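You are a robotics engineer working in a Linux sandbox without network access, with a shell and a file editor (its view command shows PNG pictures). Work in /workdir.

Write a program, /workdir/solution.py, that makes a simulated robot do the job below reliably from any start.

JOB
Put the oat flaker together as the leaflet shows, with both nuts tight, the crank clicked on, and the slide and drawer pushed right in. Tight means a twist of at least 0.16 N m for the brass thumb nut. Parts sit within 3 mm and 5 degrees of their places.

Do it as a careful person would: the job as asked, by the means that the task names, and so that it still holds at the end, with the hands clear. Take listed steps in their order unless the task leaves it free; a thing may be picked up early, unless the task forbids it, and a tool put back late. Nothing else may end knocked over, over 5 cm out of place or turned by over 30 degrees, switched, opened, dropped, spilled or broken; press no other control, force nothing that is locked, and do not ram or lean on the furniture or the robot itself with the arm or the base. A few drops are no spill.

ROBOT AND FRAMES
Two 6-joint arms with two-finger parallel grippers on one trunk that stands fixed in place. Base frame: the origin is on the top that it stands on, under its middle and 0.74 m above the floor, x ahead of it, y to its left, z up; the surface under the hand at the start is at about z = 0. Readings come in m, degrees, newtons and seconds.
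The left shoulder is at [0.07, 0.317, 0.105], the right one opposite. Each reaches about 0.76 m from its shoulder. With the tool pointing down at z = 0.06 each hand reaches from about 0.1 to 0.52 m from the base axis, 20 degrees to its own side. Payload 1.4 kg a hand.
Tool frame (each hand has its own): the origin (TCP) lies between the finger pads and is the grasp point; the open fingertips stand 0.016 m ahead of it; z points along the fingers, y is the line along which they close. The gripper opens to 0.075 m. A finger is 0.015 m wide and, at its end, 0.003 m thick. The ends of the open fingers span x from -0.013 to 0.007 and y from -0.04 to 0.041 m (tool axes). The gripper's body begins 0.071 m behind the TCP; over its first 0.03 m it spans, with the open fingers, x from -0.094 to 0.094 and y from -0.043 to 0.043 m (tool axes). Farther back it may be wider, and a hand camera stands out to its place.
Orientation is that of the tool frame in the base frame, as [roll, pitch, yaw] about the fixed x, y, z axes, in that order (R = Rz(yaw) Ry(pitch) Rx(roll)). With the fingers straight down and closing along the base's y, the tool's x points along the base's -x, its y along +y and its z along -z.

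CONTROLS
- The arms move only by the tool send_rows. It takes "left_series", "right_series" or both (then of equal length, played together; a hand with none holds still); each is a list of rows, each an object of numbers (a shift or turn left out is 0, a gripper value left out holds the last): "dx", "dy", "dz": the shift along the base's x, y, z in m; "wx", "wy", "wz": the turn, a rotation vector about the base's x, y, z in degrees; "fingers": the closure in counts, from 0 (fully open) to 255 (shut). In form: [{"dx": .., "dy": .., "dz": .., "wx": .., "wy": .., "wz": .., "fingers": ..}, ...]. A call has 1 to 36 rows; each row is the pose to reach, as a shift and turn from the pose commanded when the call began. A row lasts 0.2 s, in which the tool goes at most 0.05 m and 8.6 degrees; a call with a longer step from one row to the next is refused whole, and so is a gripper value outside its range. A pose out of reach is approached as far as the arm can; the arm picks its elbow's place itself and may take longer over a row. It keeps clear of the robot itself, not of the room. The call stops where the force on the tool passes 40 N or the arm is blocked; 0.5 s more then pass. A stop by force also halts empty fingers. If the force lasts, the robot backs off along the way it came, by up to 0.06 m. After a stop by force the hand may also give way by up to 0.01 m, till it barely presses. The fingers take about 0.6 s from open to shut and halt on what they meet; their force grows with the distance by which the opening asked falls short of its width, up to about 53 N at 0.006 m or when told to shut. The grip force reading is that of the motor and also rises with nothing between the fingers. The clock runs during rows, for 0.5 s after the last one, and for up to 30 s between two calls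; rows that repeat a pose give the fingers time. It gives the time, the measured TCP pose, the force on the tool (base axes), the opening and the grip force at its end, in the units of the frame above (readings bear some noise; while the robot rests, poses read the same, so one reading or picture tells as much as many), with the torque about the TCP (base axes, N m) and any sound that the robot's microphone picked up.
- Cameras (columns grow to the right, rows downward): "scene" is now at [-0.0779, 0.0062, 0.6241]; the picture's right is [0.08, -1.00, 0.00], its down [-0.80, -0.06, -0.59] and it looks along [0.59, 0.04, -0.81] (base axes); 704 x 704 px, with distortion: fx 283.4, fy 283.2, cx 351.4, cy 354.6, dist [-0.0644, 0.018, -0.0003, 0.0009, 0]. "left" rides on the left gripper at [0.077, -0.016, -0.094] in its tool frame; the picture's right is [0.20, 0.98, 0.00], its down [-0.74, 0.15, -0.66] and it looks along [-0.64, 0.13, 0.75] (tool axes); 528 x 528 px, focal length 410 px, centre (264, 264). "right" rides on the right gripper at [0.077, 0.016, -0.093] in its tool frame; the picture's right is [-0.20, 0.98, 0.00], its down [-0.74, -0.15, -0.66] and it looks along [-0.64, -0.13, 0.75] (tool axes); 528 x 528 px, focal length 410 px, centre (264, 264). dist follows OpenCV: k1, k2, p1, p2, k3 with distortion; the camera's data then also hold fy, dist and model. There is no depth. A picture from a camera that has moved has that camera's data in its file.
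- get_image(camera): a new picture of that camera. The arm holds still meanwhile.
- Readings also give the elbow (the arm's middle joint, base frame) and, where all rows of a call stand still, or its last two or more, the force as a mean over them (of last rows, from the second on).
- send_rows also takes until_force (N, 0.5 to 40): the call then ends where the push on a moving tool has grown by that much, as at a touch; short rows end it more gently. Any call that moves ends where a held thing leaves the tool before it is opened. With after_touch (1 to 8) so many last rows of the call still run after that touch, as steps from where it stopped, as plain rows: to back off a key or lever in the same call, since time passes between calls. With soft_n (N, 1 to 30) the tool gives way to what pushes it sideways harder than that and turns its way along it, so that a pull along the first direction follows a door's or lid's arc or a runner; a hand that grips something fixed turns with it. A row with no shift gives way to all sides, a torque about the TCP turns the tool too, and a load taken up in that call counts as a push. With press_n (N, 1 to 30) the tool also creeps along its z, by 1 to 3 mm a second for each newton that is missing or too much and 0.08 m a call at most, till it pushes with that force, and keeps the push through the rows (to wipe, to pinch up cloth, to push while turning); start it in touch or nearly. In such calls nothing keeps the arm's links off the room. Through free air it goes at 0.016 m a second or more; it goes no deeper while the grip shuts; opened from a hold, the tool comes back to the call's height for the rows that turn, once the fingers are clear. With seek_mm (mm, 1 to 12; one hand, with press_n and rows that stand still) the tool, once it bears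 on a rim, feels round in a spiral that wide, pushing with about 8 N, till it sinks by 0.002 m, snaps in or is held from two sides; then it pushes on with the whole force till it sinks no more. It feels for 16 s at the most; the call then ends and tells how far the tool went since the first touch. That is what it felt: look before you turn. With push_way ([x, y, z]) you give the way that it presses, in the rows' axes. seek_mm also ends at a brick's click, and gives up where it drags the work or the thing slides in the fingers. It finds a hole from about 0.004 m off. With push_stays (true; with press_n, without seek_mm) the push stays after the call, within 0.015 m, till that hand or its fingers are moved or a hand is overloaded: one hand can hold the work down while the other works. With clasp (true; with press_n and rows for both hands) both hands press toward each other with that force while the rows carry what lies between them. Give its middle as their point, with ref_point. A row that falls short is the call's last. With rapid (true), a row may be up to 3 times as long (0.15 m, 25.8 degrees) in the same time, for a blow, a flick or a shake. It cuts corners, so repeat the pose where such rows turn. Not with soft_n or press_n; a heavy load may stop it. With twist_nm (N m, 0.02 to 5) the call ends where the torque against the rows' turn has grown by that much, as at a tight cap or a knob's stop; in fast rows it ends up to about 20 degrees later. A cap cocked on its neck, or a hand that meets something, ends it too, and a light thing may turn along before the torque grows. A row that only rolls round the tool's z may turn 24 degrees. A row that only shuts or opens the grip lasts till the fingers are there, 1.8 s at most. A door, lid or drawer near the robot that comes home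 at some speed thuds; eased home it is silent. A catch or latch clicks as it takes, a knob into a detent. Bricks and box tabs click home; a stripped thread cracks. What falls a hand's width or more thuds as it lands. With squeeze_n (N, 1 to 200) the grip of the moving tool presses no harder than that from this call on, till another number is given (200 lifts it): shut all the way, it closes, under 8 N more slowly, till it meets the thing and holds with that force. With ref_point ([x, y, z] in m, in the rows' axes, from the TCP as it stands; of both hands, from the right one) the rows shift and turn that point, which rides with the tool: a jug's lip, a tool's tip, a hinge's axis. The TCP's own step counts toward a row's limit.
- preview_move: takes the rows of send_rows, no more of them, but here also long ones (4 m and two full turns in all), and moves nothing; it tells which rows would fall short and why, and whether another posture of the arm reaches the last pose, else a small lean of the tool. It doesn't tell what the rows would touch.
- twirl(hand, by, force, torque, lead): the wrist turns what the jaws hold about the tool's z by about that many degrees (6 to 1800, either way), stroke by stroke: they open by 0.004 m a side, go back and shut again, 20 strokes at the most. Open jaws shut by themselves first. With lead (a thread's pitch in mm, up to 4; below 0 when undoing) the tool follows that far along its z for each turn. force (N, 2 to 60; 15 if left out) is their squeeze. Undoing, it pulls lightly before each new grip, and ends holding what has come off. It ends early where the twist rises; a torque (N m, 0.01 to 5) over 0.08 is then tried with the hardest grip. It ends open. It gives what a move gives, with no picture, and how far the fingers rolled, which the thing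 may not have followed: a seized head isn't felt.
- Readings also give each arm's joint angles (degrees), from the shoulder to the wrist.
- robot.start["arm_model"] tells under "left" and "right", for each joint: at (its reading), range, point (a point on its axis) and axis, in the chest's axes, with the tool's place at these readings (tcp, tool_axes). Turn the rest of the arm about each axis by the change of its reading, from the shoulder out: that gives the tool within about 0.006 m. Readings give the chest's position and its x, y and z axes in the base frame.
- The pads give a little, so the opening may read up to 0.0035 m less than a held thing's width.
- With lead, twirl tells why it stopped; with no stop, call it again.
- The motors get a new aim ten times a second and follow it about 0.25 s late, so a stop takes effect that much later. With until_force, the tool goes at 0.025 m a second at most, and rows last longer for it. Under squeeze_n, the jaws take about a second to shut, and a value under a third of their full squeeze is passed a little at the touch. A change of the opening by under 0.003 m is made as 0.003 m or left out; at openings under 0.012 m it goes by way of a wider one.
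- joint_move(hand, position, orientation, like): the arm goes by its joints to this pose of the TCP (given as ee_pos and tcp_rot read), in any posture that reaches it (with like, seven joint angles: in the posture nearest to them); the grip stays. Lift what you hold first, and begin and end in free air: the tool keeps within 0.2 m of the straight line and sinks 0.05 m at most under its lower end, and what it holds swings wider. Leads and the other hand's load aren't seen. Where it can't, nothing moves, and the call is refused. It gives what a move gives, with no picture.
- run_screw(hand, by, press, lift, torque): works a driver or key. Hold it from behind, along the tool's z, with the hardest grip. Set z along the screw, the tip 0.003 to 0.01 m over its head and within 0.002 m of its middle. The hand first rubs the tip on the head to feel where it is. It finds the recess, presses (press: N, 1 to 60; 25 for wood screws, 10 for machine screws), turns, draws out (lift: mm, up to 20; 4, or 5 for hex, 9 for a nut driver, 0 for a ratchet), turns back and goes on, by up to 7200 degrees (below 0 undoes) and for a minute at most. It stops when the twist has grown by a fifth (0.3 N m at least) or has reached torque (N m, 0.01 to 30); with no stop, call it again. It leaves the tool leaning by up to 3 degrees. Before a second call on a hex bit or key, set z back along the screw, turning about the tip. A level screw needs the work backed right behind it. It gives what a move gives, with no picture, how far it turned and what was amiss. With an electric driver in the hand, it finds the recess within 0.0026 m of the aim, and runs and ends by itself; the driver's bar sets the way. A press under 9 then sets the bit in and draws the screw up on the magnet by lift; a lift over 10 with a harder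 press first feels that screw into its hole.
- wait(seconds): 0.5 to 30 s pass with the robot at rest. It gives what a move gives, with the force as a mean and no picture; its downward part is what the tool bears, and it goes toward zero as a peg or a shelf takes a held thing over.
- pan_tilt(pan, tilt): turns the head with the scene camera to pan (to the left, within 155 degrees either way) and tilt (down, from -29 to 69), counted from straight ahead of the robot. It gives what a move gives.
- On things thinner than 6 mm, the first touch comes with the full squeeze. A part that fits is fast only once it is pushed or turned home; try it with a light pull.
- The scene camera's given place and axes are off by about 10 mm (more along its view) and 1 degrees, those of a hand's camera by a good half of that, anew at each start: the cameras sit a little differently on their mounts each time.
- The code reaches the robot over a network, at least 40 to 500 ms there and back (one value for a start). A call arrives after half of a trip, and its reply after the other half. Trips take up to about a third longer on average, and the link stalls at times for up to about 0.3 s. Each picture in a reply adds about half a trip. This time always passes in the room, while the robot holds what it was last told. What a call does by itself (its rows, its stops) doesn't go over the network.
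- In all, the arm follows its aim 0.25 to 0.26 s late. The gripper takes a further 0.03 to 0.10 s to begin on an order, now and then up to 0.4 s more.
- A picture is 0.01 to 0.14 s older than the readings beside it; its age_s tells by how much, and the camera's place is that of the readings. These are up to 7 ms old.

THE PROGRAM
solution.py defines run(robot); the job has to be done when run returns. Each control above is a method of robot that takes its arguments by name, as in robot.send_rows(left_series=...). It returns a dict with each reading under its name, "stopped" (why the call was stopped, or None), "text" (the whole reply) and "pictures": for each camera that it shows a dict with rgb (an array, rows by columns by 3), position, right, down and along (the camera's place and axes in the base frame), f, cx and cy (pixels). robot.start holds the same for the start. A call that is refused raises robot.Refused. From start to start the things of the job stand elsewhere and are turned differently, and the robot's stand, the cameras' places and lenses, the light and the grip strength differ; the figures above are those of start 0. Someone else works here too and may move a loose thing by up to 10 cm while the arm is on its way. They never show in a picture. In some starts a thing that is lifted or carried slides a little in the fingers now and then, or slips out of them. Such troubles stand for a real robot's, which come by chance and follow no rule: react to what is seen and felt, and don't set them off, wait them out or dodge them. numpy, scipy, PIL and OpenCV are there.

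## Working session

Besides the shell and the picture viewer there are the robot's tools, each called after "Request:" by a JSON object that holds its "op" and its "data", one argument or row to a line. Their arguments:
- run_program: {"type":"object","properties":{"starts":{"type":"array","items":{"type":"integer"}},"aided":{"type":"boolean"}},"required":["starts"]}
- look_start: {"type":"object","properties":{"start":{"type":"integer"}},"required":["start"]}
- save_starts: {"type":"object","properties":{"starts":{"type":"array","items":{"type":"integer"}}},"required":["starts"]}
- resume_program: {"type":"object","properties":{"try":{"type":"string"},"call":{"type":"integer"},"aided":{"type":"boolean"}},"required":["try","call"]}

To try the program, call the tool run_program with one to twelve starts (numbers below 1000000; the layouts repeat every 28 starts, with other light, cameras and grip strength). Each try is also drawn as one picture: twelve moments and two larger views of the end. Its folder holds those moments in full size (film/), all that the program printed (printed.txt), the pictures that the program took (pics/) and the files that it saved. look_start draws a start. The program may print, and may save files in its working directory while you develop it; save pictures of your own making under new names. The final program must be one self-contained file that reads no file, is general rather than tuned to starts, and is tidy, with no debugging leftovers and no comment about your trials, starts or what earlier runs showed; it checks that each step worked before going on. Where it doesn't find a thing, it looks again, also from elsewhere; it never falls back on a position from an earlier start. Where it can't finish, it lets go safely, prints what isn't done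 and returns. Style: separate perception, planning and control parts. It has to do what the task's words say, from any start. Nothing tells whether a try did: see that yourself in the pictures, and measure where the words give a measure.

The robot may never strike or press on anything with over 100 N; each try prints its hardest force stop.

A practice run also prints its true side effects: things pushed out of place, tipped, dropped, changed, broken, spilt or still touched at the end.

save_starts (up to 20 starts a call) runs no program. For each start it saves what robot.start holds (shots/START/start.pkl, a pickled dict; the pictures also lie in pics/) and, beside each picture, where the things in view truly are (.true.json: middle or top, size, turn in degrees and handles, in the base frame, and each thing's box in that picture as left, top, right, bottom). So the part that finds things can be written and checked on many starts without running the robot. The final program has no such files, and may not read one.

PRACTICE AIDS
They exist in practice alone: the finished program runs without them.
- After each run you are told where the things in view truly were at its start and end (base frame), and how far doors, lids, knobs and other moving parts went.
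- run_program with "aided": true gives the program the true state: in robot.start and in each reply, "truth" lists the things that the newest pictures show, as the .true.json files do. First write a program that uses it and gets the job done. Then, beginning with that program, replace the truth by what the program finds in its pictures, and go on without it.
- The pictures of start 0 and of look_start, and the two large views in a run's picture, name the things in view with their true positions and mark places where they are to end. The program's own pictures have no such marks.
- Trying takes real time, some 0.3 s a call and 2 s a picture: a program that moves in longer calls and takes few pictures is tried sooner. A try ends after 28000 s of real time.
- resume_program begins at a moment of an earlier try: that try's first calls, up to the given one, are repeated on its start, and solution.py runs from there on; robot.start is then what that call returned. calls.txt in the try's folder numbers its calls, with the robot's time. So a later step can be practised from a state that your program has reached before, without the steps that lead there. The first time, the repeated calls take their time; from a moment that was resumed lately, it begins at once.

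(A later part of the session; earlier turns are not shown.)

```bash
cd /workdir; cat src/f_vision.py src/g_perception.py
```

```text
# =====================================================================================
# Perception: fitting shapes to the edges in pictures
# =====================================================================================


def camera_pose(data):
    u, _, vt = np.linalg.svd(np.array([data["right"], data["down"], data["along"]], float).T)
    return pose(data["position"], u @ vt)


class Picture:
    """One camera picture.  Points are given to it in the camera's own frame."""

    def __init__(self, data):
        self.pose, self.arm = camera_pose(data), None
        self.rgb = np.asarray(data["rgb"])[..., :3].astype(np.float32)
        self.size = self.rgb.shape[0]
        self.f = float(data["f"])
        self.centre = np.array([data["cx"], data["cy"]], float) - 0.5
        if data.get("dist") is not None:
            K = np.array([[self.f, 0, self.centre[0]], [0, data["fy"], self.centre[1]], [0, 0, 1]])
            square = K.copy()
            square[1, 1] = self.f
            self.rgb = cv2.undistort(self.rgb, K, np.array(data["dist"], float), None, square)
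        self.smooth = cv2.GaussianBlur(self.rgb, (0, 0), 0.6)
        self.blockers = []
        self._maps = {}

    def project(self, points):
        return points[..., :2] / np.maximum(points[..., 2:], 1e-3) * self.f + self.centre

    def rays(self, pixels):
        flat = (np.asarray(pixels, float) - self.centre) / self.f
        return np.concatenate([flat, np.ones_like(flat[..., :1])], -1)

    def inside(self, pixels, border=3):
        return ((pixels > border) & (pixels < self.size - 1 - border)).all(-1)

    def sample(self, pixels, image=None):
        grid = np.asarray(pixels, np.float32).reshape(len(pixels), -1, 2)
        image = self.smooth if image is None else image
        return cv2.remap(image, grid, None, cv2.INTER_LINEAR, borderMode=cv2.BORDER_REPLICATE)

    def tints(self):
        """Redness and yellowness of each pixel against the table round about, which has (1, 0)."""
        logs = np.log(cv2.GaussianBlur(self.rgb, (0, 0), 0.9) + 10)
        red, yellow = logs[..., 0] - logs[..., 1], logs[..., 1] - logs[..., 2]
        reddest = red - np.abs(yellow) >= np.percentile(red - np.abs(yellow), 90)
        table = (red > 0.5 * np.median(red[reddest])) & (np.abs(yellow - np.median(yellow[reddest])) < 0.1)

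        def spread(values):
            small = cv2.resize(values.astype(np.float32), None, fx=0.125, fy=0.125, interpolation=cv2.INTER_AREA)
            return cv2.resize(cv2.GaussianBlur(small, (0, 0), 3), values.shape)

        def of_table(values):
            return (spread(values * table) + 0.002 * np.median(values[table])) / (spread(table) + 0.002)

        return np.stack([red / of_table(red), yellow - of_table(yellow)], -1)

    def outline(self, shape, T, canvas=None, corner=(0, 0), scale=1.0):
        """Fills in what a shape covers, on a canvas that shows the picture from a corner on."""
        canvas = np.zeros((self.size, self.size), np.uint8) if canvas is None else canvas
        for solid in shape.solids:
            points = apply(T, solid.points)
            if points[:, 2].max() > 0.02:
                points[:, 2] = np.maximum(points[:, 2], 0.02)
                pixels = (self.project(points) + 0.5 - corner) / scale - 0.5
                cv2.fillConvexPoly(canvas, cv2.convexHull(np.round(8 * pixels).astype(np.int32)), 1, shift=3)
        return canvas

    def on_table(self, pixels, height=0.0):
        """Where the rays through the pixels meet a level plane, in the base frame."""
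        rays = self.rays(pixels) @ self.pose[:3, :3].T
        return self.pose[:3, 3] + rays * (height - self.pose[2, 3]) / np.minimum(rays[..., 2:], -1e-3)

    def edge_profiles(self, pixels, normals, reach):
        """Edge strength along each normal, in half-pixel steps out to the reach."""
        steps = np.arange(-2 * reach - 1, 2 * reach + 2) / 2
        line = pixels[:, None] + steps[:, None] * normals[:, None]
        along = (normals[:, ::-1] * [1, -1])[:, None]
        colour = sum(self.sample(line + k * along) for k in (-1.5, 0, 1.5)) / 3
        slope = np.linalg.norm(colour[:, 2:] - colour[:, :-2], axis=2)
        level = cv2.blur(colour.mean(2), (9, 1))[:, 1:-1]
        return steps[1:-1], slope / np.sqrt(level + 25) * 10

    def direction_maps(self, tolerance):
        """For 12 directions, how clearly such an edge passes within about the tolerance of each cell."""
        if tolerance not in self._maps:
            image = cv2.GaussianBlur(self.rgb, (0, 0), 0.9)
            gx, gy = (cv2.Sobel(image, cv2.CV_32F, 1 - k, k, scale=1 / 8) for k in (0, 1))
            xx, yy, xy = (gx * gx).sum(2), (gy * gy).sum(2), (gx * gy).sum(2)
            power = np.hypot(xx - yy, 2 * xy) * 100 / (image.mean(2) + 25)
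            angle = np.arctan2(2 * xy, xx - yy)
            maps = []
            for k in range(12):
                m = power / (power + 16) * np.maximum(np.cos(angle - k * np.pi / 6), 0) ** 4
                m = cv2.dilate(m.astype(np.float32), np.ones((tolerance + 1 - tolerance % 2,) * 2, np.uint8))
                maps.append(cv2.GaussianBlur(m, (0, 0), 0.4 * tolerance)[::2, ::2])
            maps = np.array(maps)
            self._maps[tolerance] = maps - 0.7 * maps.mean(0)
        return self._maps[tolerance]


def visible_edges(picture, shape, T, others=()):
    """Indices of the shape's edge points that show when it has the pose T in the camera's frame."""
    index = shape.seen_from(inverse(T)[:3, 3])
    points = apply(T, shape.points[index])
    keep = (points[:, 2] > 0.02) & picture.inside(picture.project(points))
    for other, place, grow in list(picture.blockers) + list(others):
        back = inverse(place)
        keep[keep] = ~other.hides(back[:3, 3], apply(back, points[keep]), grow)
    return index[keep]


def edge_lines(picture, shape, T, index):
    """Pixels and unit normals of edge points, and how little each edge is foreshortened."""
    points = apply(T, shape.points[index])
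    pixels = picture.project(points)
    along = picture.project(points + 1e-4 * shape.tangents[index] @ T[:3, :3].T) - pixels
    length = np.linalg.norm(along, axis=1) + 1e-12
    return pixels, along[:, ::-1] * [1, -1] / length[:, None], length * points[:, 2] / (1e-4 * picture.f)


class Matches:
    """Model edge points paired with the picture edges found near them."""

    def __init__(self, picture, shape, T, others, reach):
        self.picture = picture
        index = visible_edges(picture, shape, T, others)
        pixels, normals, stretch = edge_lines(picture, shape, T, index)
        self.points, self.normals = shape.points[index], normals
        self.share = shape.weights[index] * np.minimum(stretch, 1)
        self.targets, self.quality = pixels, np.zeros(len(index))
        if len(index) == 0:
            return
        steps, strength = picture.edge_profiles(pixels, normals, reach + 1)
        peak = (strength[:, 1:-1] >= strength[:, :-2]) & (strength[:, 1:-1] > strength[:, 2:])
        value = strength[:, 1:-1] / (strength[:, 1:-1] + 8)
        off = steps[1:-1] / (0.6 * reach)
        if reach > 8:
            off = (steps[1:-1] - (normals @ self._common_shift(peak * value, reach))[:, None]) / 2.5
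        best = np.argmax(peak * value * np.exp(-0.5 * off ** 2), axis=1)
        rows = np.arange(len(index))
        a, b, c = (strength[rows, best + k] for k in range(3))
        offset = steps[best + 1] + 0.5 * np.clip(0.5 * (a - c) / np.minimum(a - 2 * b + c, -1e-6), -1, 1)
        self.targets = pixels + offset[:, None] * normals
        self.quality = peak[rows, best] * b ** 2 / (b ** 2 + 25)

    def _common_shift(self, peaks, reach):
        """The shift in the picture that brings most of the model's edges onto peaks."""
        some = slice(None, None, len(peaks) // 300 + 1)
        near = np.max([np.roll(peaks[some], k, 1) * np.exp(-k * k / 14) for k in range(-6, 7)], axis=0)
        shifts = np.array([s for s in itertools.product(range(-reach, reach + 1), repeat=2) if np.hypot(*s) <= reach])
        columns = np.round(2 * self.normals[some] @ shifts.T).astype(int) + near.shape[1] // 2
        score = self.share[some] @ np.take_along_axis(near, columns, 1)
        return shifts[np.argmax(score * (1 - 0.15 * (shifts ** 2).sum(1) / reach ** 2))]

    def errors(self, T):
        return ((self.picture.project(apply(T, self.points)) - self.targets) * self.normals).sum(1)

    def support(self, T, tolerance=1.0):
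        """The share of the visible model edges that lie on a picture edge."""
        close = np.exp(-0.5 * (self.errors(T) / tolerance) ** 2)
        return float((self.share * self.quality * close).sum() / (self.share.sum() + 3))


class Fit:
    """Robust least squares for parameters that place shapes in pictures.

    layout(parameters) returns one (picture, shape, pose in the camera's frame, hiding shapes) per
    item.  The parameters start at zero, where they are expected within the given spreads.
    """

    EDGE_NOISE = 0.8

    def __init__(self, layout, spreads, start=None, reaches=(6, 4, 3, 2, 2)):
        spreads = np.asarray(spreads, float)
        x = np.zeros(len(spreads)) if start is None else np.array(start, float)
        for reach in reaches:
            items = layout(x)
            self.matches = [Matches(*item, reach) for item in items]
            weight = np.concatenate([m.share * m.quality for m in self.matches]) / self.EDGE_NOISE ** 2
            errors = self._errors(items)
            slopes = np.stack([(self._errors(layout(x + 1e-3 * d)) - errors) / 1e-3 for d in np.diag(spreads)], 1)
            step = np.zeros(len(x))
            for scale in (0.6 * reach, 0.4 * reach, 0.25 * reach, 0.25 * reach):
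                robust = weight / (1 + ((errors + slopes @ step) / scale) ** 2) ** 2
                normal = slopes.T @ (slopes * robust[:, None]) + np.eye(len(x))
                step = -np.linalg.solve(normal, slopes.T @ (robust * errors) + x / spreads)
            x = x + step * spreads
        self.x, self.items = x, layout(x)
        self.covariance = np.linalg.inv(normal) * np.outer(spreads, spreads)
        self.supports = [m.support(item[2]) for m, item in zip(self.matches, self.items)]
        self.counts = [float(m.share.sum()) for m in self.matches]

    def _errors(self, items):
        return np.concatenate([m.errors(item[2]) for m, item in zip(self.matches, items)])


def nudged(T, step, about=(0, 0, 0)):
    """Pose T moved in its own axes by a shift and a turn about one of its points."""
    return T @ shift(*(np.asarray(about) + step[:3])) @ turn(step[3:6], 1.0) @ shift(*(-np.asarray(about)))


def slide_search(picture, shape, guesses, window, tolerance=4, others=(), keep=6):
    """Slides each guess over the picture by up to window pixels; gives the best (score, pose) pairs."""
    cells = int(window // 2)
    maps = np.pad(picture.direction_maps(tolerance), ((0, 0), (cells, cells), (cells, cells)))
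    patches = np.lib.stride_tricks.sliding_window_view(maps, (2 * cells + 1,) * 2, axis=(1, 2))
    found, eyes, views = [], [], []
    for T in guesses:
        eye = unit(inverse(T)[:3, 3] - shape.middle)
        known = np.argmax(np.array(eyes) @ eye) if eyes else None
        if known is None or eyes[known] @ eye < 0.995:
            index = visible_edges(picture, shape, T, others)
            known = len(eyes)
            eyes.append(eye)
            views.append(index[::len(index) // 160 + 1])
        index = views[known]
        pixels, normals, stretch = edge_lines(picture, shape, T, index)
        share = shape.weights[index] * np.minimum(stretch, 1)
        inside = picture.inside(pixels)
        if inside.sum() < 8:
            continue
        cell = np.round(pixels[inside] / 2).astype(int)
        direction = np.round(np.arctan2(normals[inside, 1], normals[inside, 0]) * 12 / np.pi).astype(int) % 12
        score = np.tensordot(share[inside].astype(np.float32), patches[direction, cell[:, 1], cell[:, 0]], 1)
        row, column = np.unravel_index(np.argmax(score), score.shape)
        middle = apply(T, shape.middle)
        moved = picture.rays(picture.project(middle) + 2 * (np.array([column, row]) - cells))
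        found.append((score[row, column] / (share.sum() + 4), turn(np.cross(unit(middle), unit(moved)), 57.3) @ T))
    return sorted(found, key=lambda pair: -pair[0])[:keep]
# =====================================================================================
# Perception: where the things and the hands are
# =====================================================================================

HAND_SPREADS = np.array([0.002, 0.002, 0.002, 0.4, 0.4, 0.4])
ON_TABLE = np.array([0.01, 0.01, 0.0001, 0.05, 0.05, 10])
AS_GRASPED = np.array([0.0005, 0.0001, 0.0005, 0.12, 0.15, 0.12])
IN_HAND = np.array([0.004, 0.0005, 0.004, 0.7, 6, 0.7])
ANYHOW = np.array([0.004, 0.004, 0.004, 5, 5, 5])


def hiding_shapes(world, picture, thing):
    """The other things, in the camera's frame, that may stand in front of a thing."""
    back = inverse(picture.pose)
    target = apply(back, thing.middle)
    found = []
    for other in world.things:
        middle = apply(back, other.middle)
        along = np.clip(middle @ target / (target @ target), 0, 1)
        if other is not thing and not other.shape.clear and other.kind.name != "obstacle" \
                and norm(middle - along * target) < other.shape.radius + along * thing.shape.radius:
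            found.append((other.shape, back @ other.pose, 0.0))
    return found


class Adjustment:
    """Fits things, and the hands that carry them and the cameras, to pictures taken at rest.

    free maps each thing that may be out of place to its spreads: in the base's axes, or in the tool's
    if it is held.  The anchors are taken as they are.
    """

    def __init__(self, world, pictures, free, anchors=(), hands=HAND_SPREADS, reaches=(16, 6, 4, 3, 2, 2)):
        self.free, self.things = list(free), list(free) + list(anchors)
        carriers = [picture.arm for picture in pictures] + [thing.holder for thing in free]
        self.arms = [arm for arm in world.arms if arm in carriers]
        self.tools = {arm: displaced(arm.pose, -arm.correction) for arm in self.arms}
        self.before = {thing: (thing.grip if thing.holder else thing.place, thing.middle) for thing in free}
        pairs = [(picture, thing, hiding_shapes(world, picture, thing)) for thing in self.things for picture in pictures]

        def layout(x):
            self._unpack(x)
            eyes = {p: inverse(self.hands[p.arm] @ p.arm.camera if p.arm else p.pose) for p in pictures}
            return [(p, thing.shape, eyes[p] @ self.poses.get(thing, thing.place), others) for p, thing, others in pairs]

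        start = np.concatenate([arm.correction for arm in self.arms] + [np.zeros(6 * len(free))])
        self.fit = Fit(layout, np.concatenate([hands] * len(self.arms) + list(free.values())), start, reaches)
        counts = np.reshape(self.fit.counts, (len(self.things), -1))
        supports = np.reshape(self.fit.supports, counts.shape)
        self.count = dict(zip(self.things, counts.sum(1)))
        self.support = dict(zip(self.things, (supports * counts).sum(1) / np.maximum(counts.sum(1), 1e-6)))

    def _unpack(self, x):
        steps = x.reshape(-1, 6)
        self.corrections = dict(zip(self.arms, steps))
        self.hands = {arm: displaced(self.tools[arm], step) for arm, step in self.corrections.items()}
        self.poses, self.grips = {}, {}
        for thing, step in zip(self.free, steps[len(self.arms):]):
            T, middle = self.before[thing]
            if thing.holder:
                self.grips[thing] = displaced(np.eye(4), step) @ T
                self.poses[thing] = self.hands[thing.holder] @ self.grips[thing]
            else:
                self.poses[thing] = displaced(pose(middle), step) @ pose(-middle) @ T

    def accept(self):
        for arm, step in self.corrections.items():
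            arm.correction = step.copy()
        for thing in self.free:
            if thing.holder:
                thing.grip = self.grips[thing]
            else:
                thing.place = self.poses[thing]
        return self


def spun(thing, yaw, offset=(0, 0, 0)):
    """A thing's pose after a turn about the upright through its middle, and a shift."""
    return pose(thing.middle + offset) @ turn(Z, yaw) @ pose(-thing.middle) @ thing.place


def table_guesses(world, picture, thing, yaws, reach, keep=4):
    """Poses on the table, within the reach of where a thing is believed to lie, that suit the picture."""
    eye, back, height = picture.pose[:3, 3], inverse(picture.pose), thing.middle[2]
    distance = norm(thing.middle - eye)
    away = unit((thing.middle - eye) * [1, 1, 0])
    step = 4 * distance ** 2 / (picture.f * thing.shape.radius)
    steps = np.arange(-(reach // step), reach // step + 1) * step
    guesses = [back @ spun(thing, yaw, away * d) for yaw in yaws for d in steps]
    window = min(reach * picture.f / distance + 8, 150)
    found = []
    for _, T in slide_search(picture, thing.shape, guesses, window, 5, hiding_shapes(world, picture, thing), 4 * keep):
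        T = picture.pose @ T
        ray = apply(T, thing.shape.middle) - eye
        spot = eye + ray * (height - eye[2]) / min(ray[2], -1e-3)
        place = spun(thing, yaw_of(T @ inverse(thing.place)), spot - thing.middle)
        if all(norm(difference(place, other) * [1, 1, 1, 0, 0, 0.0004]) > 0.003 for other in found):
            found.append(place)
    return found[:keep]


def find_on_table(world, picture, thing, yaws, reach):
    """The best fit of a thing on the table, near where it is believed to lie."""
    believed, best = thing.place, None
    for place in table_guesses(world, picture, thing, yaws, reach):
        thing.place = place
        trial = Adjustment(world, [picture], {thing: ON_TABLE}, reaches=(12, 9, 6, 4, 3, 2, 2))
        if best is None or trial.support[thing] > best.support[thing]:
            best = trial
    thing.place = believed
    return best


def find_in_hand(world, pictures, thing, anchors=()):
    """Fits a held thing, which stays as it was grasped unless the pictures clearly show otherwise."""
    thing.grip = thing.grasped
    best = Adjustment(world, pictures, {thing: AS_GRASPED}, anchors)
    slipped = Adjustment(world, pictures, {thing: IN_HAND}, anchors, reaches=(24, 12, 8, 6, 4, 3, 2, 2))
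    if slipped.support[thing] > best.support[thing] + 0.1:
        best, thing.grasped = slipped, slipped.grips[thing]
    best.accept()
    return best


def find_in_seat(world, picture, thing, seat):
    """The best fit of a part that was let go somewhere on the way into its seat."""
    trials = []
    for short in np.arange(0, seat.depth + 0.002, 0.004)[:8]:
        thing.place = seat.out_by(short)
        trials.append(Adjustment(world, [picture], {thing: ANYHOW / 4}, [world.frame], reaches=(10, 6, 4, 3, 2, 2)))
    return max(trials, key=lambda trial: trial.support[thing])


def find_anyhow(picture, shape, T, spreads, window, count=60):
    """The best fit of a shape that is about at T in the camera's frame: its support and its pose."""
    random = np.random.default_rng(0)
    guesses = [nudged(T, random.normal(0, spreads) * (k > 0), shape.middle) for k in range(count)]
    best = (0.0, T)
    for _, guess in slide_search(picture, shape, guesses, window, 6, keep=4):
        fit = Fit(lambda x: [(picture, shape, nudged(guess, x, shape.middle), ())], spreads, reaches=(8, 6, 4, 3, 2, 2))
        best = max(best, (fit.supports[0], fit.items[0][2]), key=lambda pair: pair[0])
        if best[0] > 0.7:
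            break
    return best


def camera_on_hand(arm, picture):
    """Where the camera sits on the hand, found from the outline of the fingers; and how well that fits."""
    picture.blockers = []
    outline, T = outline_shape(arm.opening / MM), inverse(arm.nominal_camera)
    spreads = np.array([0.004, 0.004, 0.008, 0.5, 0.5, 0.5])
    guesses = [pose(step) @ T for step in np.random.default_rng(0).normal(0, 1.3 * spreads[:3], (300, 3))]
    fits = [Fit(lambda x: [(picture, outline, displaced(np.eye(4), x) @ T, ())], spreads,
                np.r_[(guess @ inverse(T))[:3, 3], 0, 0, 0], (12, 8, 5, 3, 2))
            for _, guess in slide_search(picture, outline, guesses, 8, 6)]
    best = max(fits, key=lambda fit: fit.supports[0])
    return best.supports[0], inverse(best.items[0][2])


class Calibration:
    """Finds the frame's place and the errors of both arms from sightings of the frame."""

    NOISE = np.array([0.0005] * 3 + [0.12] * 3)
    FRAME_SPREADS = np.array([0.03, 0.03, 3.0])

    def __init__(self, world):
        self.world, self.first_guess = world, world.frame.place
        self.sightings = {arm: [] for arm in world.arms}
        self.x = np.zeros(3 + 2 * len(Kinematics.ERROR_SPREADS))

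    def add(self, arm, frame_in_camera):
        self.sightings[arm].append((arm.joints, inverse(arm.camera @ frame_in_camera)))
        self.x = least_squares(self._misfit, self.x, loss="soft_l1", f_scale=2.0, max_nfev=8).x
        self.world.frame.place, models = self._models(self.x)
        for each, model in zip(self.world.arms, models):
            each.kin = model

    def _models(self, x):
        dx, dy, yaw = x[:3] * self.FRAME_SPREADS
        errors = Kinematics.USUAL_ERRORS + x[3:].reshape(2, -1) * Kinematics.ERROR_SPREADS
        return (shift(dx, dy) @ self.first_guess @ turn(Z, yaw),
                [Kinematics(arm.nominal.description, e) for arm, e in zip(self.world.arms, errors)])

    def _misfit(self, x):
        frame, models = self._models(x)
        rows = [x]
        for arm, model in zip(self.world.arms, models):
            if self.sightings[arm]:
                joints, tools = map(np.array, zip(*self.sightings[arm]))
                expected, seen = model.chain(joints)[0], frame @ tools
                turned = Rotation.from_matrix(seen[:, :3, :3] @ expected[:, :3, :3].transpose(0, 2, 1))
                miss = np.c_[seen[:, :3, 3] - expected[:, :3, 3], turned.as_rotvec(degrees=True)]
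                rows.append((miss / self.NOISE).ravel())
        return np.concatenate(rows)


class Cameras:
    """Takes the pictures, and tells each one where it was taken from and which hands are in the way."""

    def __init__(self, robot, world):
        self.robot, self.world = robot, world
        self.head_error = np.eye(4)

    def of_head(self, pan=0):
        self.robot.pan_tilt(pan=pan, tilt=54)
        picture = Picture(self.robot.get_image(camera="scene")["pictures"]["scene"])
        picture.pose = picture.pose @ self.head_error
        return self._with_hands(picture)

    def align_head(self, picture):
        """Learns from the frame how the head's camera sits, and puts right what was placed by its picture."""
        frame, spreads = self.world.frame, np.array([0.002, 0.002, 0.004, 0.25, 0.25, 0.25])
        believed = inverse(picture.pose) @ frame.place
        support, seen = find_anyhow(picture, FRAME, believed, 2 * spreads, 25, 10)
        if support < 0.5:
            return
        fit = Fit(lambda x: [(picture, FRAME, displaced(np.eye(4), x) @ believed, ())], spreads,
                  difference(np.eye(4), seen @ inverse(believed)))
        self.head_error = inverse(displaced(np.eye(4), fit.x))
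        back, picture.pose = inverse(picture.pose), picture.pose @ self.head_error
        for thing in self.world.things:
            if thing.kind.name in KINDS and thing is not frame:
                spot = picture.on_table(picture.project(apply(back, thing.middle)), thing.middle[2])
                thing.place = spun(thing, yaw_of(picture.pose @ back), spot - thing.middle)

    def of_hand(self, arm):
        picture = Picture(self.robot.get_image(camera=arm.side)["pictures"][arm.side])
        arm.read_pose = picture.pose @ inverse(arm.nominal_camera)
        picture.arm, picture.pose = arm, arm.pose @ arm.camera
        return self._with_hands(picture)

    def _with_hands(self, picture):
        picture.blockers = [(hand_shape(int(round(arm.opening / MM))), inverse(picture.pose) @ arm.pose,
                             0.001 if arm is picture.arm else 0.002) for arm in self.world.arms]
        return picture
```

```bash
cd /workdir; cat src/g_survey.py src/h_seats.py
```

```text
# =====================================================================================
# Perception: taking stock of the table
# =====================================================================================


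def disc(radius):
    return cv2.getStructuringElement(cv2.MORPH_ELLIPSE, (2 * radius + 1,) * 2)


def best_apart(rated, kind, count):
    """The best of some pairs of a score and a pose, leaving out those that are much the same."""
    chosen = []
    for _, place in sorted(rated, key=lambda pair: -pair[0]):
        if len(chosen) < count and all(norm(apply(place - other, kind.shape.middle)) > 0.15 * kind.shape.radius
                                       or np.abs(place - other)[:3, :3].max() > 0.1 for other in chosen):
            chosen.append(place)
    return chosen


class Stocktaking:
    """Explains what stands out from the table in one picture, thing by thing.

    Its map is 1 where something is still unexplained, -1 on the bare table and 0 where nothing can be told,
    as beyond the table's far edge.
    """

    def __init__(self, world, picture):
        self.world, self.picture, self.back = world, picture, inverse(picture.pose)
        bare = (picture.tints[..., 0] > 0.72) & (np.abs(picture.tints[..., 1]) < 0.12)
        self.map = np.where(bare, -1, 1).astype(np.float32)
        spots = picture.on_table(np.dstack(np.meshgrid(*[np.arange(picture.size)] * 2)))
        if world.table is None:
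            world.table = self._table_edges(bare, spots)
        self.beyond = (spots[..., 0] > world.table[1, 0]).astype(np.float32)
        self.map[((spots[..., :2] < world.table[0]) | (spots[..., :2] > world.table[1])).any(-1)] = 0
        for shape, T, _ in picture.blockers:
            self._cross_out(shape, T, 0.003)
        for arm in world.arms:
            self._cross_out(arm_shape(arm), self.back, 0.0)
        for thing in world.things:
            if thing.shape.depth(apply(inverse(thing.pose), picture.pose[None, :3, 3]))[0] > 0.02:
                self._cross_out(thing.shape, self.back @ thing.pose, 0.004)

    @staticmethod
    def _table_edges(bare, spots):
        within = bare & (np.abs(spots[..., 0] - 0.5) < 0.45) & (np.abs(spots[..., 1]) < 1)
        labels = ndimage.label(cv2.morphologyEx(within.astype(np.uint8), cv2.MORPH_OPEN, disc(3)))[0]
        points = spots[labels == np.argmax(np.bincount(labels[labels > 0]))]
        return np.percentile(points[:, :2], [0.2, 99.8], axis=0) + [[0, 0.03], [-0.02, -0.03]]

    def _cross_out(self, shape, T, margin):
        pixels = margin * self.picture.f / max(apply(T, shape.middle)[2], 0.1)
        self.map[cv2.dilate(self.picture.outline(shape, T), disc(int(pixels + 1))) > 0] = 0

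    def _seeds(self, kind, lying, count):
        """Spots on the table where there is a patch of about the right size."""
        step = max(0.004, kind.shape.radius / 4)
        xs, ys = (np.arange(low, high, step) for low, high in self.world.table.T)
        spots = np.array([(x, y, min(apply(lying, kind.shape.middle)[2], 0.065)) for x in xs for y in ys])
        points = apply(self.back, spots)
        keep = (points[:, 2] > 0.05) & self.picture.inside(self.picture.project(points))
        spots, points = spots[keep], points[keep]
        pixels, radii = self.picture.project(points), kind.shape.radius * self.picture.f / points[:, 2:]
        sums = cv2.integral(np.maximum(self.map, 0))

        def mean(part):
            (a, b), (c, d) = (np.clip(pixels + sign * part * radii + 1, 0, self.picture.size).astype(int).T for sign in BOTH)
            return (sums[b, a] - sums[b, c] - sums[d, a] + sums[d, c]) / np.maximum((a - c) * (b - d), 1)

        merit, chosen = mean(0.5) - 1.3 * mean(1.6) + 0.5 * mean(1.0), []
        while len(chosen) < count and len(merit) and merit.max() > 0.03:
            chosen.append(spots[np.argmax(merit)])
            merit[np.linalg.norm(spots - chosen[-1], axis=1) < kind.shape.radius] = 0
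        return chosen

    def _slide(self, shape, place, window):
        """Slides a shape's outline over the map; gives the best contrast and the pose that has it."""
        T = self.back @ place
        pixels, middle = self.picture.project(apply(T, shape.corners)), apply(place, shape.middle)
        extent = np.ptp(pixels, axis=0).max()
        scale = 1 + int(extent // 60)
        reach = int(window * extent / scale)
        corner = np.floor(pixels.min(0)) - 4 * scale
        width, height = (np.ptp(pixels, axis=0) / scale).astype(int) + 10
        inside = self.picture.outline(shape, T, np.zeros((height, width), np.uint8), corner, scale)
        around = cv2.dilate(inside, disc(3)) - inside
        inside, around = ((mask / max(2 * mask.sum(), 1)).astype(np.float32) for mask in (inside, around))
        warp = np.c_[scale * np.eye(2), corner - reach * scale + (scale - 1) / 2]

        def overlap(image, kernel):
            patch = cv2.warpAffine(image, warp, (width + 2 * reach, height + 2 * reach),
                                   flags=cv2.INTER_LINEAR | cv2.WARP_INVERSE_MAP)
            return cv2.matchTemplate(patch, kernel, cv2.TM_CCORR)

        tall = overlap(self.beyond, inside) if middle[2] > 0.03 else 0
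        _, contrast, _, best = cv2.minMaxLoc(overlap(self.map, inside - around) + tall)
        pixel = self.picture.project(apply(self.back, middle)) + scale * (np.array(best) - reach)
        return contrast, pose(self.picture.on_table(pixel, middle[2]) - middle) @ place

    def _fitted(self, kind, place):
        """The pose that the picture's edges make of a guess, and how well they bear it out."""
        thing = Thing(kind, place)
        pixels = kind.shape.radius * self.picture.f / apply(self.back, thing.middle)[2]
        reaches = (20, 8) * int(pixels > 60) + (8,) * int(pixels > 25) + (5, 3, 2, 2)
        fit = Adjustment(self.world, [self.picture], {thing: ON_TABLE * (1 + (pixels > 60))}, hands=HAND_SPREADS / 100,
                         reaches=reaches)
        return fit.poses[thing], fit.support[thing]

    def _score(self, kind, place, support):
        outline = self.picture.outline(kind.shape, self.back @ place) > 0
        fresh = outline & (self.map > 0)
        if fresh.sum() < 0.15 * outline.sum() or not fresh.any():
            return 0.0
        odd = 0.0 if kind.tint is None else max(0.0, norm(self.picture.tints[fresh].mean(0) - kind.tint) - 0.15)
        return self._slide(kind.shape, place, 0)[0] + 0.7 * support - odd

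    def candidates(self, kind, poses):
        """Fitted poses, each with its support, for a kind of thing that lies in one of these ways."""
        found = []
        for lying in poses:
            for spot in self._seeds(kind, lying, 6 + kind.count):
                yaws = kind.yaws(lying, 15, 180 if self.world.frame else kind.facing)
                trials = [self._slide(kind.shape, kind.at(spot, yaw, lying), 0.3) for yaw in yaws]
                found += sorted(trials, key=lambda pair: -pair[0])[:3]
        found = [self._slide(kind.shape, place, 0.1) for place in best_apart(found, kind, 24)]
        return [self._fitted(kind, place) for place in best_apart(found, kind, 4 + 4 * kind.count)]

    def _take(self, name, place):
        self._cross_out(self.world.add(name, place).shape, self.back @ place, 0.004)

    def missing(self, kind):
        return len(self.world.named(kind.name)) < kind.count

    def find(self, kinds, tumbled=False, least=0.7):
        """Lets the missing kinds compete for what is unexplained, and adds the winners to the world."""
        entries = [[np.inf, kind, *found] for kind in filter(self.missing, kinds)
                   for found in self.candidates(kind, kind.lying if tumbled else kind.lying[:1])]
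        while entries:
            entry = max(entries, key=lambda each: each[0])
            bound, kind, place, support = entry
            entry[0] = self._score(kind, place, support) if self.missing(kind) else 0.0
            if entry[0] < least:
                entries = [each for each in entries if each is not entry]
            elif entry[0] >= bound:
                log('found', kind.name, round(entry[0], 2), apply(place, kind.shape.middle) * 1e3) if self.world.frame or entry[0] < 1 else 0  #D
                self._take(kind.name, place)
                for name, T in STANDS.get(kind.name, ()):
                    self._take(name, place @ T)

    def find_all(self):
        """The first stocktaking: everything lies as it was set out, the rollers and guards on their stands."""
        stood = [name for members in STANDS.values() for name, _ in members]
        kinds = [kind for kind in KINDS.values() if kind.name not in stood and kind.name not in STANDS]
        for name, members in STANDS.items():
            stand = KINDS[name]
            shape = merged([(stand.shape, np.eye(4))] + [(KINDS[member].shape, T) for member, T in members])
            kinds.append(Kind(name, shape, tint=stand.tint, alike=stand.alike, facing=stand.facing))
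        for least in (1.1, 1.0, 0.85, 0.7):
            self.find(kinds, least=least)


def arm_shape(arm):
    """A rough hull of an arm's links, in the base frame."""
    joints = [arm.kin.mount[:3, 3], *arm.kin.chain(arm.joints)[1][0]]
    ball = np.vstack([sign * np.eye(3) for sign in BOTH] + [np.array(list(itertools.product(BOTH, repeat=3))) * 0.58]) * 0.042
    return Shape([Solid(np.vstack([a + ball, b + ball]) / MM, 0) for a, b in zip(joints, joints[1:])])
# =====================================================================================
# Planning: the places of the parts in the flaker, and the ways into them
# =====================================================================================

AXLE_HEIGHT, CLAMP_TOP, GUARD_TOP = SLOT_FLOOR + 9.6, CHEEK_TOP + 17, GROOVE_FLOOR + 60
THREAD_LENGTH, THREAD_PITCH = 6.5, 1.0


class Seat(Stop):
    """The place of a part, given in millimetres in the axes of what takes it, and the way into it.

    The part goes in by the depth along inward.  The entry lists shifts, and turns about its leading edge,
    from the pose in which that edge is at the mouth: the first hovers over it and the last is well in.
    The hand lets go where the part is still out by so much; the rest is a push.
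    """

    def __init__(self, base, origin, alike, inward, depth, edge, entry, out=0, way=(0, 0, 30), gap=3):
        self.axes, self.edge = base[:3, :3], apply(base, np.add(origin, edge) * MM)
        self.inward, self.depth, self.entry = self.axes @ inward, depth * MM, np.array(entry, float)
        self.home = base @ pose(np.array(origin) * MM) @ alike
        route = [pose(-0.012 * self.inward) @ self.at(self.entry[0]), self.at(self.entry[2]), self.at(self.entry[-1])]
        super().__init__(self.out_by(out * MM), self.axes @ way * MM, gap * MM, route)

    def out_by(self, length):
        return pose(-length * self.inward) @ self.home

    def at(self, row):
        moved = self.edge + self.axes @ row[:3] * MM - self.depth * self.inward
        return pose(moved) @ turn(self.axes @ row[3:], 1.0) @ pose(-self.edge) @ self.home

    def out(self, place):
        """How far the leading edge of a part in this pose still has to go."""
        return (self.edge - apply(place @ inverse(self.home), self.edge)) @ self.inward


def slot_entry(inward, side, tilt, offset, weave):
    """Dips one edge into a slot, sweeps it to the wall on that side, weaves along it and sets the part straight."""
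    rows = [(-offset, -4, 0, 1), (-offset, 0, 0, 1), (-offset, 2.6, 0, 1), (-offset / 2, 2.8, 0, 1), (0.5, 3, 0, 1),
            (3.5, 3.2, 0, 1), (4, 3.4, 0.6, 1), (4, 3.6, 1, 1), (4, 3.8, 0, 1), (4, 4, -1, 0.9), (4, 5, 0, 0.7),
            (4, 6.5, 0.4, 0.5), (3, 8.5, -0.3, 0.3), (2, 10.5, 0, 0.15)]
    across = np.cross(side, inward)
    return [np.r_[side * sweep + inward * into + across * weave * off, across * tilt * part] for sweep, into, off, part in rows]


def corner_entry(inward, sides, tilts, offsets, deep):
    """Dips one corner in, sweeps it into the corner of the hole, and takes out the second tilt, then the first."""
    rows = [(-1, -1, -4, 1, 1), (-1, -1, 0, 1, 1), (-1, -1, 2.5, 1, 1), (0, 0, 3, 1, 1), (3, 3, 3.3, 1, 1),
            (4, 4, 3.6, 1, 0.65), (4, 4, 3.8, 1, 0.3), (4, 3, 4, 1, -0.1), (4, 2, 4.5, 0.8, -0.2), (4, 0, 5.5, 0.6, 0),
            (3, -1, 7, 0.4, 0), (2, 1, 9, 0.2, 0), (1, 0, 12, 0.05, 0), (0, 0, 15, 0, 0)]
    rows, sides = np.array(rows), np.array(sides)
    sweeps = np.where(np.arange(len(rows))[:, None] < 3, -np.array(offsets), rows[:, :2])
    return np.c_[sweeps @ sides + np.outer(np.minimum(rows[:, 2], deep), inward), rows[:, 3:] * tilts @ np.cross(sides, inward)]


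def peg_entry(inward, side, tilt, deep):
    """Hooks the low rim of a hole over a peg, draws it against the peg from that side and sets the part straight."""
    rows = [(1.5, -4, 1), (1.5, -1, 1), (1.5, 1, 1), (1, 2.2, 1), (-1.5, 2.6, 1), (-4, 3, 1), (-5, 3.5, 0.8),
            (-4, 4.5, 0.5), (-2, 0.7 * deep, 0.25), (0, deep, 0)]
    return [np.r_[side * sweep + inward * into, np.cross(side, inward) * tilt * part] for sweep, into, part in rows]


def straight_entry(inward, deep):
    return [np.r_[inward * into, 0, 0, 0] for into in (-4, 0, deep / 3, 2 * deep / 3, deep)]


def bush_seats(frame, end, side):
    return [Seat(frame, (end * SLOT_X, side * STUD_Y, SLOT_FLOOR), alike, -Z, CHEEK_TOP - SLOT_FLOOR, 8 * end * X,
                 slot_entry(-Z, end * X, 18, 4.5, 5)) for alike in HALF_TURNS]


def roller_seats(frame, end, name):
    return [Seat(frame, (end * SLOT_X, 0, AXLE_HEIGHT), alike, -Z, 17, -4 * Z, straight_entry(-Z, 11), gap=2)
            for alike in KINDS[name].alike]


def guard_seats(frame, end):
    return [Seat(frame, (end * GROOVE_X, 0, GROOVE_FLOOR), alike, -Z, CHEEK_TOP - GROOVE_FLOOR, (-1.9, 43.5 * side, 0),
                 corner_entry(-Z, (-X, side * Y), (24, 6), (1.9, 1.8), 15), gap=2) for alike in HALF_TURNS for side in BOTH]


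def clamp_seats(frame, side):
    return [Seat(frame, (0, side * STUD_Y, CHEEK_TOP), alike, -Z, STUD_TOP - CHEEK_TOP, (0, 0, 0), peg_entry(-Z, -X, 12, 9))
            for alike in HALF_TURNS]


def nut_seats(frame, side):
    return [Seat(frame, (0, side * STUD_Y, CLAMP_TOP), alike, -Z, STUD_TOP - CLAMP_TOP, (0, 0, 0), straight_entry(-Z, 7),
                 out=THREAD_LENGTH, gap=4) for alike in KINDS["nut"].alike]


def crank_seats(frame):
    return [Seat(frame, (-SLOT_X, -80, AXLE_HEIGHT), spin, Y, 12, (0, 0, 0), peg_entry(Y, spin[:3, 2], 10, 7),
                 way=22 * spin[:3, 0] * np.sign(spin[2, 0] + 0.5 * spin[0, 0]), gap=4) for spin in turns(Y, 15)]


def hopper_seats(frame):
    return [Seat(frame, (0, 0, GUARD_TOP), np.eye(4), -Z, 5, (-35.5, 0, -5), corner_entry(-Z, (-X, Y), (6, 0), (3.5, 0), 6.5))]


def slide_seats(hopper):
    return [Seat(hopper, (-40, 0, 19.6), np.eye(4), X, 78, (78, 25.5 * side, 3.5 * (level > 0)),
                 corner_entry(X, (level * Z, side * Y), (15, 8), (1.8, 3), 15), out=35, way=(-15, 0, 20))
            for side in BOTH for level in BOTH]


def drawer_seats(frame):
    return [Seat(frame, (-CHEEK_END, 0, BASE_TOP + 1.5), np.eye(4), X, 91.2, (91.2, 38.3 * side, 0),
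                 np.array(slot_entry(X, side * Y, 8, 5, 0)) * [2, 1, 1, 1, 1, 1] + [0, 0, 2, 0, 0, 0], out=50,
                 way=(-4, 0, 18))
            for side in BOTH]


def lid_seats(hopper):
    return [Seat(hopper, (0, 0, 107), alike, -Z, 5, (-53, 53 * side, -5), corner_entry(-Z, (-X, side * Y), (5, 4), (2.5, 2.5), 6.5),
                 way=(-15, 0, 15)) for alike in KINDS["lid"].alike for side in BOTH]
```

```bash
cd /workdir; cat src/h_planning.py
```

```text
# =====================================================================================
# Planning: room around the arms, paths, places to look from, grasps
# =====================================================================================

LINK_RADII = np.array([0.05, 0.055, 0.045, 0.045, 0.045, 0.045])


def link_points(links):
    shoulder, elbow, pitch, wrist = links.transpose(1, 0, 2)
    return np.stack([(shoulder + elbow) / 2, elbow, (2 * elbow + pitch) / 3, (elbow + 2 * pitch) / 3, pitch, wrist], 1)


def placed_points(poses, spheres):
    return np.einsum("nij,sj->nsi", poses[:, :3, :3], spheres[:, :3]) + poses[:, None, :3, 3]


class Space:
    """The room that one arm has: the table, all things but the skipped ones, and the other arm.

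    The robot itself keeps its hands well away from its own body; the guarded spheres of the hand and the
    posts stand for that.
    """

    FAR = 0.06
    GUARDED = np.array([(-20, 0, -50, 127), (94, 0, -74, 76), (-65, 0, -117, 134)]) * MM

    def __init__(self, world, arm, skip=(), alone=False):
        self.arm, self.kin = arm, arm.kin
        self.bodies = [(thing.shape, inverse(thing.pose), thing.middle) for thing in world.things
                       if thing.holder is not arm and thing not in skip]
        other = world.other(arm)
        T, links = other.kin.chain(other.joints)
        feet = [(*a.kin.mount[:2, 3], z, 0.06) for a in world.arms for z in (0.02, 0.09)]
        spheres = other.spheres()
        self.balls = np.array(feet) if alone else np.vstack([
            feet, np.c_[link_points(links)[0], LINK_RADII], np.c_[placed_points(T, spheres)[0], spheres[:, 3]][spheres[:, 3] > 0.003]])
        self.posts = [(a.kin.mount[:3, 3], 0.088 * Z, 0.0) for a in world.arms]
        self.posts += [(-0.095 * X, 0.7 * Z, -0.005), (0 * X, 0.072 * Z, -0.024)]
        if not alone:
            self.posts.append((links[0, 0], links[0, 1] - links[0, 0], -0.015))

    def guard_room(self, poses):
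        points, gaps = placed_points(poses, self.GUARDED), []
        for foot, span, radius in self.posts:
            nearest = foot + np.clip((points - foot) @ span / (span @ span), 0, 1)[..., None] * span
            gaps.append(np.linalg.norm(points - nearest, axis=2) - self.GUARDED[:, 3] - radius)
        return np.interp(np.min(gaps, axis=(0, 2)), [-0.03, -0.02, 0, 0.025, 0.07], [-0.01, 0.0005, 0.001, 0.01, self.FAR])

    def distance(self, points, radii):
        """The least gap for each row of spheres."""
        flat, radii = points.reshape(-1, 3), np.tile(radii, len(points))
        gap = np.minimum(flat[:, 2] - radii, self.FAR)
        tree = cKDTree(flat, balanced_tree=False, compact_nodes=False)
        for shape, back, middle in self.bodies:
            near = np.array(tree.query_ball_point(middle, shape.radius + 2 * self.FAR), int)
            local = apply(back, flat[near])
            beyond = np.maximum(np.maximum(shape.low - local, local - shape.high), 0)
            close = np.sqrt((beyond * beyond).sum(1)) - radii[near] < gap[near]
            near = near[close]
            gap[near] = np.minimum(gap[near], shape.distance(local[close]) - radii[near])
        low, high = flat.min(0) - 2 * self.FAR, flat.max(0) + 2 * self.FAR
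        for ball in self.balls[((self.balls[:, :3] > low - 0.06) & (self.balls[:, :3] < high + 0.06)).all(1)]:
            away = flat - ball[:3]
            gap = np.minimum(gap, np.sqrt((away * away).sum(1)) - radii - ball[3])
        return gap.reshape(len(points), -1).min(1)

    def room(self, joints, spheres):
        """The least gap that the arm, with these spheres for its hand, has at each row of joints."""
        T, links = self.kin.chain(joints)
        hand, arm = placed_points(T, spheres), link_points(links)
        gap = self.distance(np.concatenate([hand, arm[:, 1:]], 1), np.r_[spheres[:, 3], LINK_RADII[1:]])
        for centre in (arm[:, 0], arm[:, 1]):
            gap = np.minimum(gap, (np.linalg.norm(hand - centre[:, None], axis=2) - spheres[:, 3] - 0.05).min(1))
        return np.minimum(gap, self.guard_room(T))


class PathPlanner:
    """Finds joint paths for one arm, whose hand and load are given as spheres in the tool frame."""

    def __init__(self, space, spheres):
        self.space, self.kin, self.spheres = space, space.kin, spheres
        self.random = np.random.default_rng(0)

    def room(self, joints):
        return self.space.room(joints, self.spheres)

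    @staticmethod
    def _line(a, b):
        return a + (b - a) * np.linspace(0, 1, int(np.abs((b - a) * [1, 1, 1, 0.7, 0.6, 0.4]).max() / 1.5) + 2)[:, None]

    def path(self, start, goal, margin):
        """Joint rows from start to goal that keep the margin, save where they leave and arrive."""
        ends = np.array([start, goal])
        end_room = self.room(ends) - 0.003
        end_tips = self.kin.chain(ends)[0][:, :3, 3]

        def free(a, b):
            rows = self._line(a, b)
            away = np.linalg.norm(self.kin.chain(rows)[0][:, None, :3, 3] - end_tips, axis=2)
            needed = np.minimum(margin, (end_room + 0.2 * away).min(1))
            return all((self.room(rows[part]) >= needed[part]).all() for part in (slice(1, None, 5), slice(None)))

        if free(start, goal):
            return self._line(start, goal)
        route = self._shortest([start, goal] + self._via_points(start, goal, margin), free)
        return None if route is None else np.vstack([self._line(a, b) for a, b in zip(route, route[1:])])

    def _via_points(self, start, goal, margin):
        found = []
        for q in (start, goal):
            T = self.kin.tool_pose(q)
            backed = [T @ shift(z=-d) for d in (0.04, 0.08)] + [lifted(T, d) for d in (0.03, 0.06, 0.1)]
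            joints, slack = self.kin.solve(backed + [shift(x=-d) @ T for d in (0.03, 0.06)])
            found += list(joints[slack > 0])
        for part in np.linspace(0, 1, 5):
            q = start + part * (goal - start)
            found += [q - [0, up, bend, 0, 0, 0] for up, bend in ((8, 8), (15, 5), (5, 20), (20, 25), (35, 10), (25, -15))]
            found += list(q + self.random.normal([0, -12, -12, 0, 0, 0], [15, 15, 15, 15, 10, 10], (5, 6)))
        found = np.clip(found, self.kin.low + 2, self.kin.high - 2)
        found[:, 2] = np.maximum(found[:, 2], 32)
        return list(found[self.room(found) > margin / 2])

    @staticmethod
    def _shortest(nodes, free):
        """Cheapest route from node 0 to node 1; edges are only tested when a route needs them."""
        nodes = np.array(nodes)
        cost = np.linalg.norm((nodes[:, None] - nodes) * [1, 1, 1, 0.6, 0.6, 0.4], axis=2) + 5
        tested = set()
        for _ in range(300):
            total, before = dijkstra(cost, indices=0, return_predecessors=True)
            if not np.isfinite(total[1]):
                return None
            route = [1]
            while route[-1] != 0:
                route.append(before[route[-1]])
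            for edge in zip(route, route[1:]):
                if edge not in tested and not free(nodes[edge[0]], nodes[edge[1]]):
                    cost[edge] = cost[edge[::-1]] = 0
                    break
                tested.update((edge, edge[::-1]))
            else:
                return nodes[route[::-1]]
        return None


VIEW_TURNS = np.array([turn(Z, yaw) @ turn(Y, -pitch) @ turn(X, lean) @ FINGERS_DOWN for yaw in range(-180, 180, 15)
                       for pitch in range(-30, 61, 10) for lean in range(-45, 46, 15)])


def viewpoints(world, arm, target, distance, elevation, azimuth=None, room=0.02, skip=(), limit=3):
    """Tool poses from which the hand's camera sees the target, the best first.

    The camera should look down by the elevation and, if one is given, toward the azimuth.
    """
    ranges = distance * np.array([1.0, 1.15, 1.35])
    poses = np.repeat(VIEW_TURNS, len(ranges), axis=0)
    ranges = np.tile(ranges, len(VIEW_TURNS))
    sight = poses[:, :3, :3] @ arm.camera[:3, :3] @ unit([0, -0.17, 1])
    eyes = target - sight * ranges[:, None]
    poses[:, :3, 3] = eyes - poses[:, :3, :3] @ arm.camera[:3, 3]
    q, slack = arm.kin.solve(poses)
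    cost = np.abs(np.degrees(np.arcsin(-sight[:, 2])) - elevation) + 60 * (ranges / distance - 1)
    cost += 0.04 * np.abs(q - arm.joints).sum(1) + 0.1 * np.abs(q[:, 4] - 90)
    if azimuth is not None:
        cost += 0.7 * np.abs(wrap(np.degrees(np.arctan2(sight[:, 1], sight[:, 0])) - azimuth))
    order = np.flatnonzero(slack > 3)
    order = order[np.argsort(cost[order])]
    space, spheres, found = Space(world, arm), arm.spheres(), []
    hiding = Space(world, arm, skip, alone=True)
    for batch in np.array_split(order, max(1, len(order) // 25)):
        if len(batch) == 0 or len(found) >= limit:
            break
        batch = batch[space.room(q[batch], spheres) > room]
        for i in batch:
            line = eyes[i] + np.linspace(0, 0.88, 25)[:, None] * (target - eyes[i])
            if len(found) < limit and hiding.distance(line[None], np.zeros(len(line)))[0] > 0.004:
                found.append(poses[i])
    return found


def paced(kin, joints, room):
    """Thins a dense joint path out to rows of one time step each, shorter where there is little room."""
    poses = kin.chain(joints)[0]
    moves = np.diff(poses[:, :3, 3], axis=0)
    turned = Rotation.from_matrix(poses[1:, :3, :3] @ poses[:-1, :3, :3].transpose(0, 2, 1)).magnitude()
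    lengths = np.maximum(np.linalg.norm(moves, axis=1), 0.33 * turned)
    time = np.r_[0, np.cumsum(lengths / np.clip(0.012 + 0.9 * np.minimum(room[1:], room[:-1]), 0.012, 0.044) + 1e-9)]
    ticks = np.linspace(0, time[-1], int(time[-1]) + 2)[1:]
    return np.stack([np.interp(ticks, time, column) for column in joints.T], 1)


class Stop:
    """A pose of a thing where it is taken or left.

    way is the shift that takes the open hand clear of there, and gap is how far each finger opens.
    The route lists poses that the thing passes through in the hand, the farthest first.
    """

    def __init__(self, place, way, gap, route=None):
        self.place, self.way, self.gap = place, np.asarray(way, float), gap
        self.route = route or [pose(way) @ place]


Move = collections.namedtuple("Move", "arm grasp source target")


def table_stop(thing, place):
    height = np.ptp(apply(place, thing.shape.corners)[:, 2])
    return Stop(place, Z * (0.012 + min(height, 0.022)), 0.006)


class Grasping:
    """Rates the grasps of one thing, for one arm."""

    def __init__(self, world, arm, thing):
        self.arm, self.kind = arm, thing.kind
        self.space = Space(world, arm, [thing], alone=True)
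        self.known = {}

    def costs(self, stop):
        """What each grasp costs at a stop, as far as is known; infinite where it cannot be done."""
        if stop not in self.known:
            tools = stop.place @ self.kind.grasps
            q, slack = self.arm.kin.solve(tools)
            camera = tools[:, 2] @ self.arm.nominal_camera[:, 3]
            able = (slack > 2.5) & (camera > 0.022) & (self.space.guard_room(tools) > 0)
            for T in self.arm.refused:
                able &= (np.abs(tools - T)[:, :3] * [3, 3, 3, 30]).max(axis=(1, 2)) > 1
            for place in stop.route + [pose(stop.way) @ stop.place]:
                slack[able] = np.minimum(slack[able], self.arm.kin.solve(place @ self.kind.grasps[able])[1])
                able &= slack > 2.5
            lean = np.degrees(np.arccos(np.clip(-tools[:, 2, 2], -1, 1)))
            cost = self.kind.costs / 2 + 0.3 * np.maximum(10 - slack, 0) + 0.02 * np.abs(q[:, 4] - 90) + 0.03 * lean
            self.known[stop] = np.where(able, cost, np.inf), set()
        return self.known[stop][0]

    def check(self, stop, grasp):
        """Adds the cost for want of room to one grasp; tells whether that was still to do."""
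        costs, checked = self.known[stop]
        if grasp in checked:
            return False
        checked.add(grasp)
        tool = stop.place @ self.kind.grasps[grasp]
        joints = self.arm.kin.solve([pose(stop.way * part) @ tool for part in (0, 0.3, 0.6, 1)])[0]
        room = self.space.room(joints, self.arm.spheres(self.kind.widths[grasp] + 2 * stop.gap)).min()
        if room > 0 and len(stop.route) > 1:
            joints = self.arm.kin.solve(np.array(stop.route) @ self.kind.grasps[grasp])[0]
            room = min(room, self.space.room(joints, self.arm.spheres(self.kind.widths[grasp])).min())
        costs[grasp] += np.inf if room < 0.0005 else 1500 * max(0.003 - room, 0) + 150 * max(0.01 - room, 0)
        return True


def cheapest_moves(graspings, source, targets, halts=(), limit=np.inf):
    """The cheapest chain of moves from the source to a target, by way of halts on the table; or None."""
    stops = [source, *halts, *targets]
    first_target, size = 1 + len(halts), len(graspings[0].kind.grasps)

    def row(k):
        return np.concatenate([grasping.costs(stops[k]) for grasping in graspings])

    costs = np.array([row(k) for k in range(len(stops))])
    links = np.array([(costs + costs[k]).min(1) for k in range(len(stops))]) + 10
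    for _ in range(1200):
        total, before = dijkstra(np.where(np.arange(len(stops))[:, None] < first_target, links, np.inf),
                                 indices=0, return_predecessors=True)
        chain = [first_target + int(np.argmin(total[first_target:]))]
        if not total[chain[0]] < limit:
            return None
        while chain[0] != 0:
            chain.insert(0, before[chain[0]])
        moves, changed = [], set()
        for a, b in zip(chain, chain[1:]):
            which, grasp = divmod(int(np.argmin(costs[a] + costs[b])), size)
            moves.append(Move(graspings[which].arm, grasp, stops[a], stops[b]))
            changed.update(k for k in (a, b) if graspings[which].check(stops[k], grasp))
        if not changed:
            return moves
        for k in changed:
            costs[k] = row(k)
            links[k] = links[:, k] = (costs + costs[k]).min(1) + 10
    return None


def free_spots(world, thing, count=6):
    """Points on the table, within easy reach and apart from each other, where a thing has room."""
    spots = np.array([(x, y, 0.0) for x in np.arange(0.14, 0.47, 0.02) for y in np.arange(-0.5, 0.51, 0.02)])
    others = [other for other in world.things if other is not thing]
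    room = np.min([np.min([other.shape.distance(apply(inverse(other.pose), spots + [0, 0, z])) for other in others], 0)
                   for z in (0.005, 0.05, 0.1)], axis=0) - thing.shape.radius
    reach = np.array([np.linalg.norm(spots - arm.kin.mount[:3, 3], axis=1) for arm in world.arms])
    merit = np.minimum(room, 0.08) - 0.5 * np.abs(reach.min(0) - 0.3) + 0.03 * (reach.max(0) < 0.42)
    merit[(room < 0.012) | (reach.min(0) < 0.2)] = -np.inf
    chosen = []
    while len(chosen) < count and np.isfinite(merit.max()):
        chosen.append(spots[np.argmax(merit)])
        merit[np.linalg.norm(spots - chosen[-1], axis=1) < 0.1] = -np.inf
    return chosen


def table_halts(world, thing):
    kind = thing.kind
    return [table_stop(thing, kind.at(spot, yaw, lying)) for spot in free_spots(world, thing)
            for lying in kind.lying[:1] for yaw in kind.yaws(lying, 22.5)]


def plan_moves(world, thing, targets):
    """Moves that bring a loose thing to one of the targets, setting it down on the way if need be."""
    graspings = [Grasping(world, arm, thing) for arm in world.arms]
    source = table_stop(thing, thing.place)
    moves = cheapest_moves(graspings, source, targets, limit=26)
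    if moves is None:
        moves = cheapest_moves(graspings, source, targets, table_halts(world, thing))
    return moves


def turning_strokes(world, nut, step=8):
    """The arm, and its tool poses in the nut's frame, for the longest clockwise stroke round a nut."""
    best = (-np.inf, None, None)
    for arm in world.arms:
        space = Space(world, arm, [nut], alone=True)
        outward = np.degrees(np.arctan2(*(nut.middle - arm.kin.mount[:3, 3])[1::-1])) - yaw_of(nut.place)
        for lean in (10, 15, 20, 25, 30, 35):
            grasp = shift(z=0.008) @ turn(Y, -lean) @ FINGERS_DOWN @ shift(z=-FINGERTIP)
            tools = np.array([turn(Z, outward - angle) @ grasp for angle in np.arange(-7, 8) * step])
            joints, slack = arm.kin.solve(nut.place @ tools)
            able = (slack > 4) & (space.room(joints, arm.spheres(0.034)) > 0.002)
            runs, count = ndimage.label(able)
            if count:
                tools = tools[runs == np.argmax(np.bincount(runs[able]))]
                best = max(best, (len(tools) * step - lean, arm, tools), key=lambda row: row[0])
    return best[1:]
```

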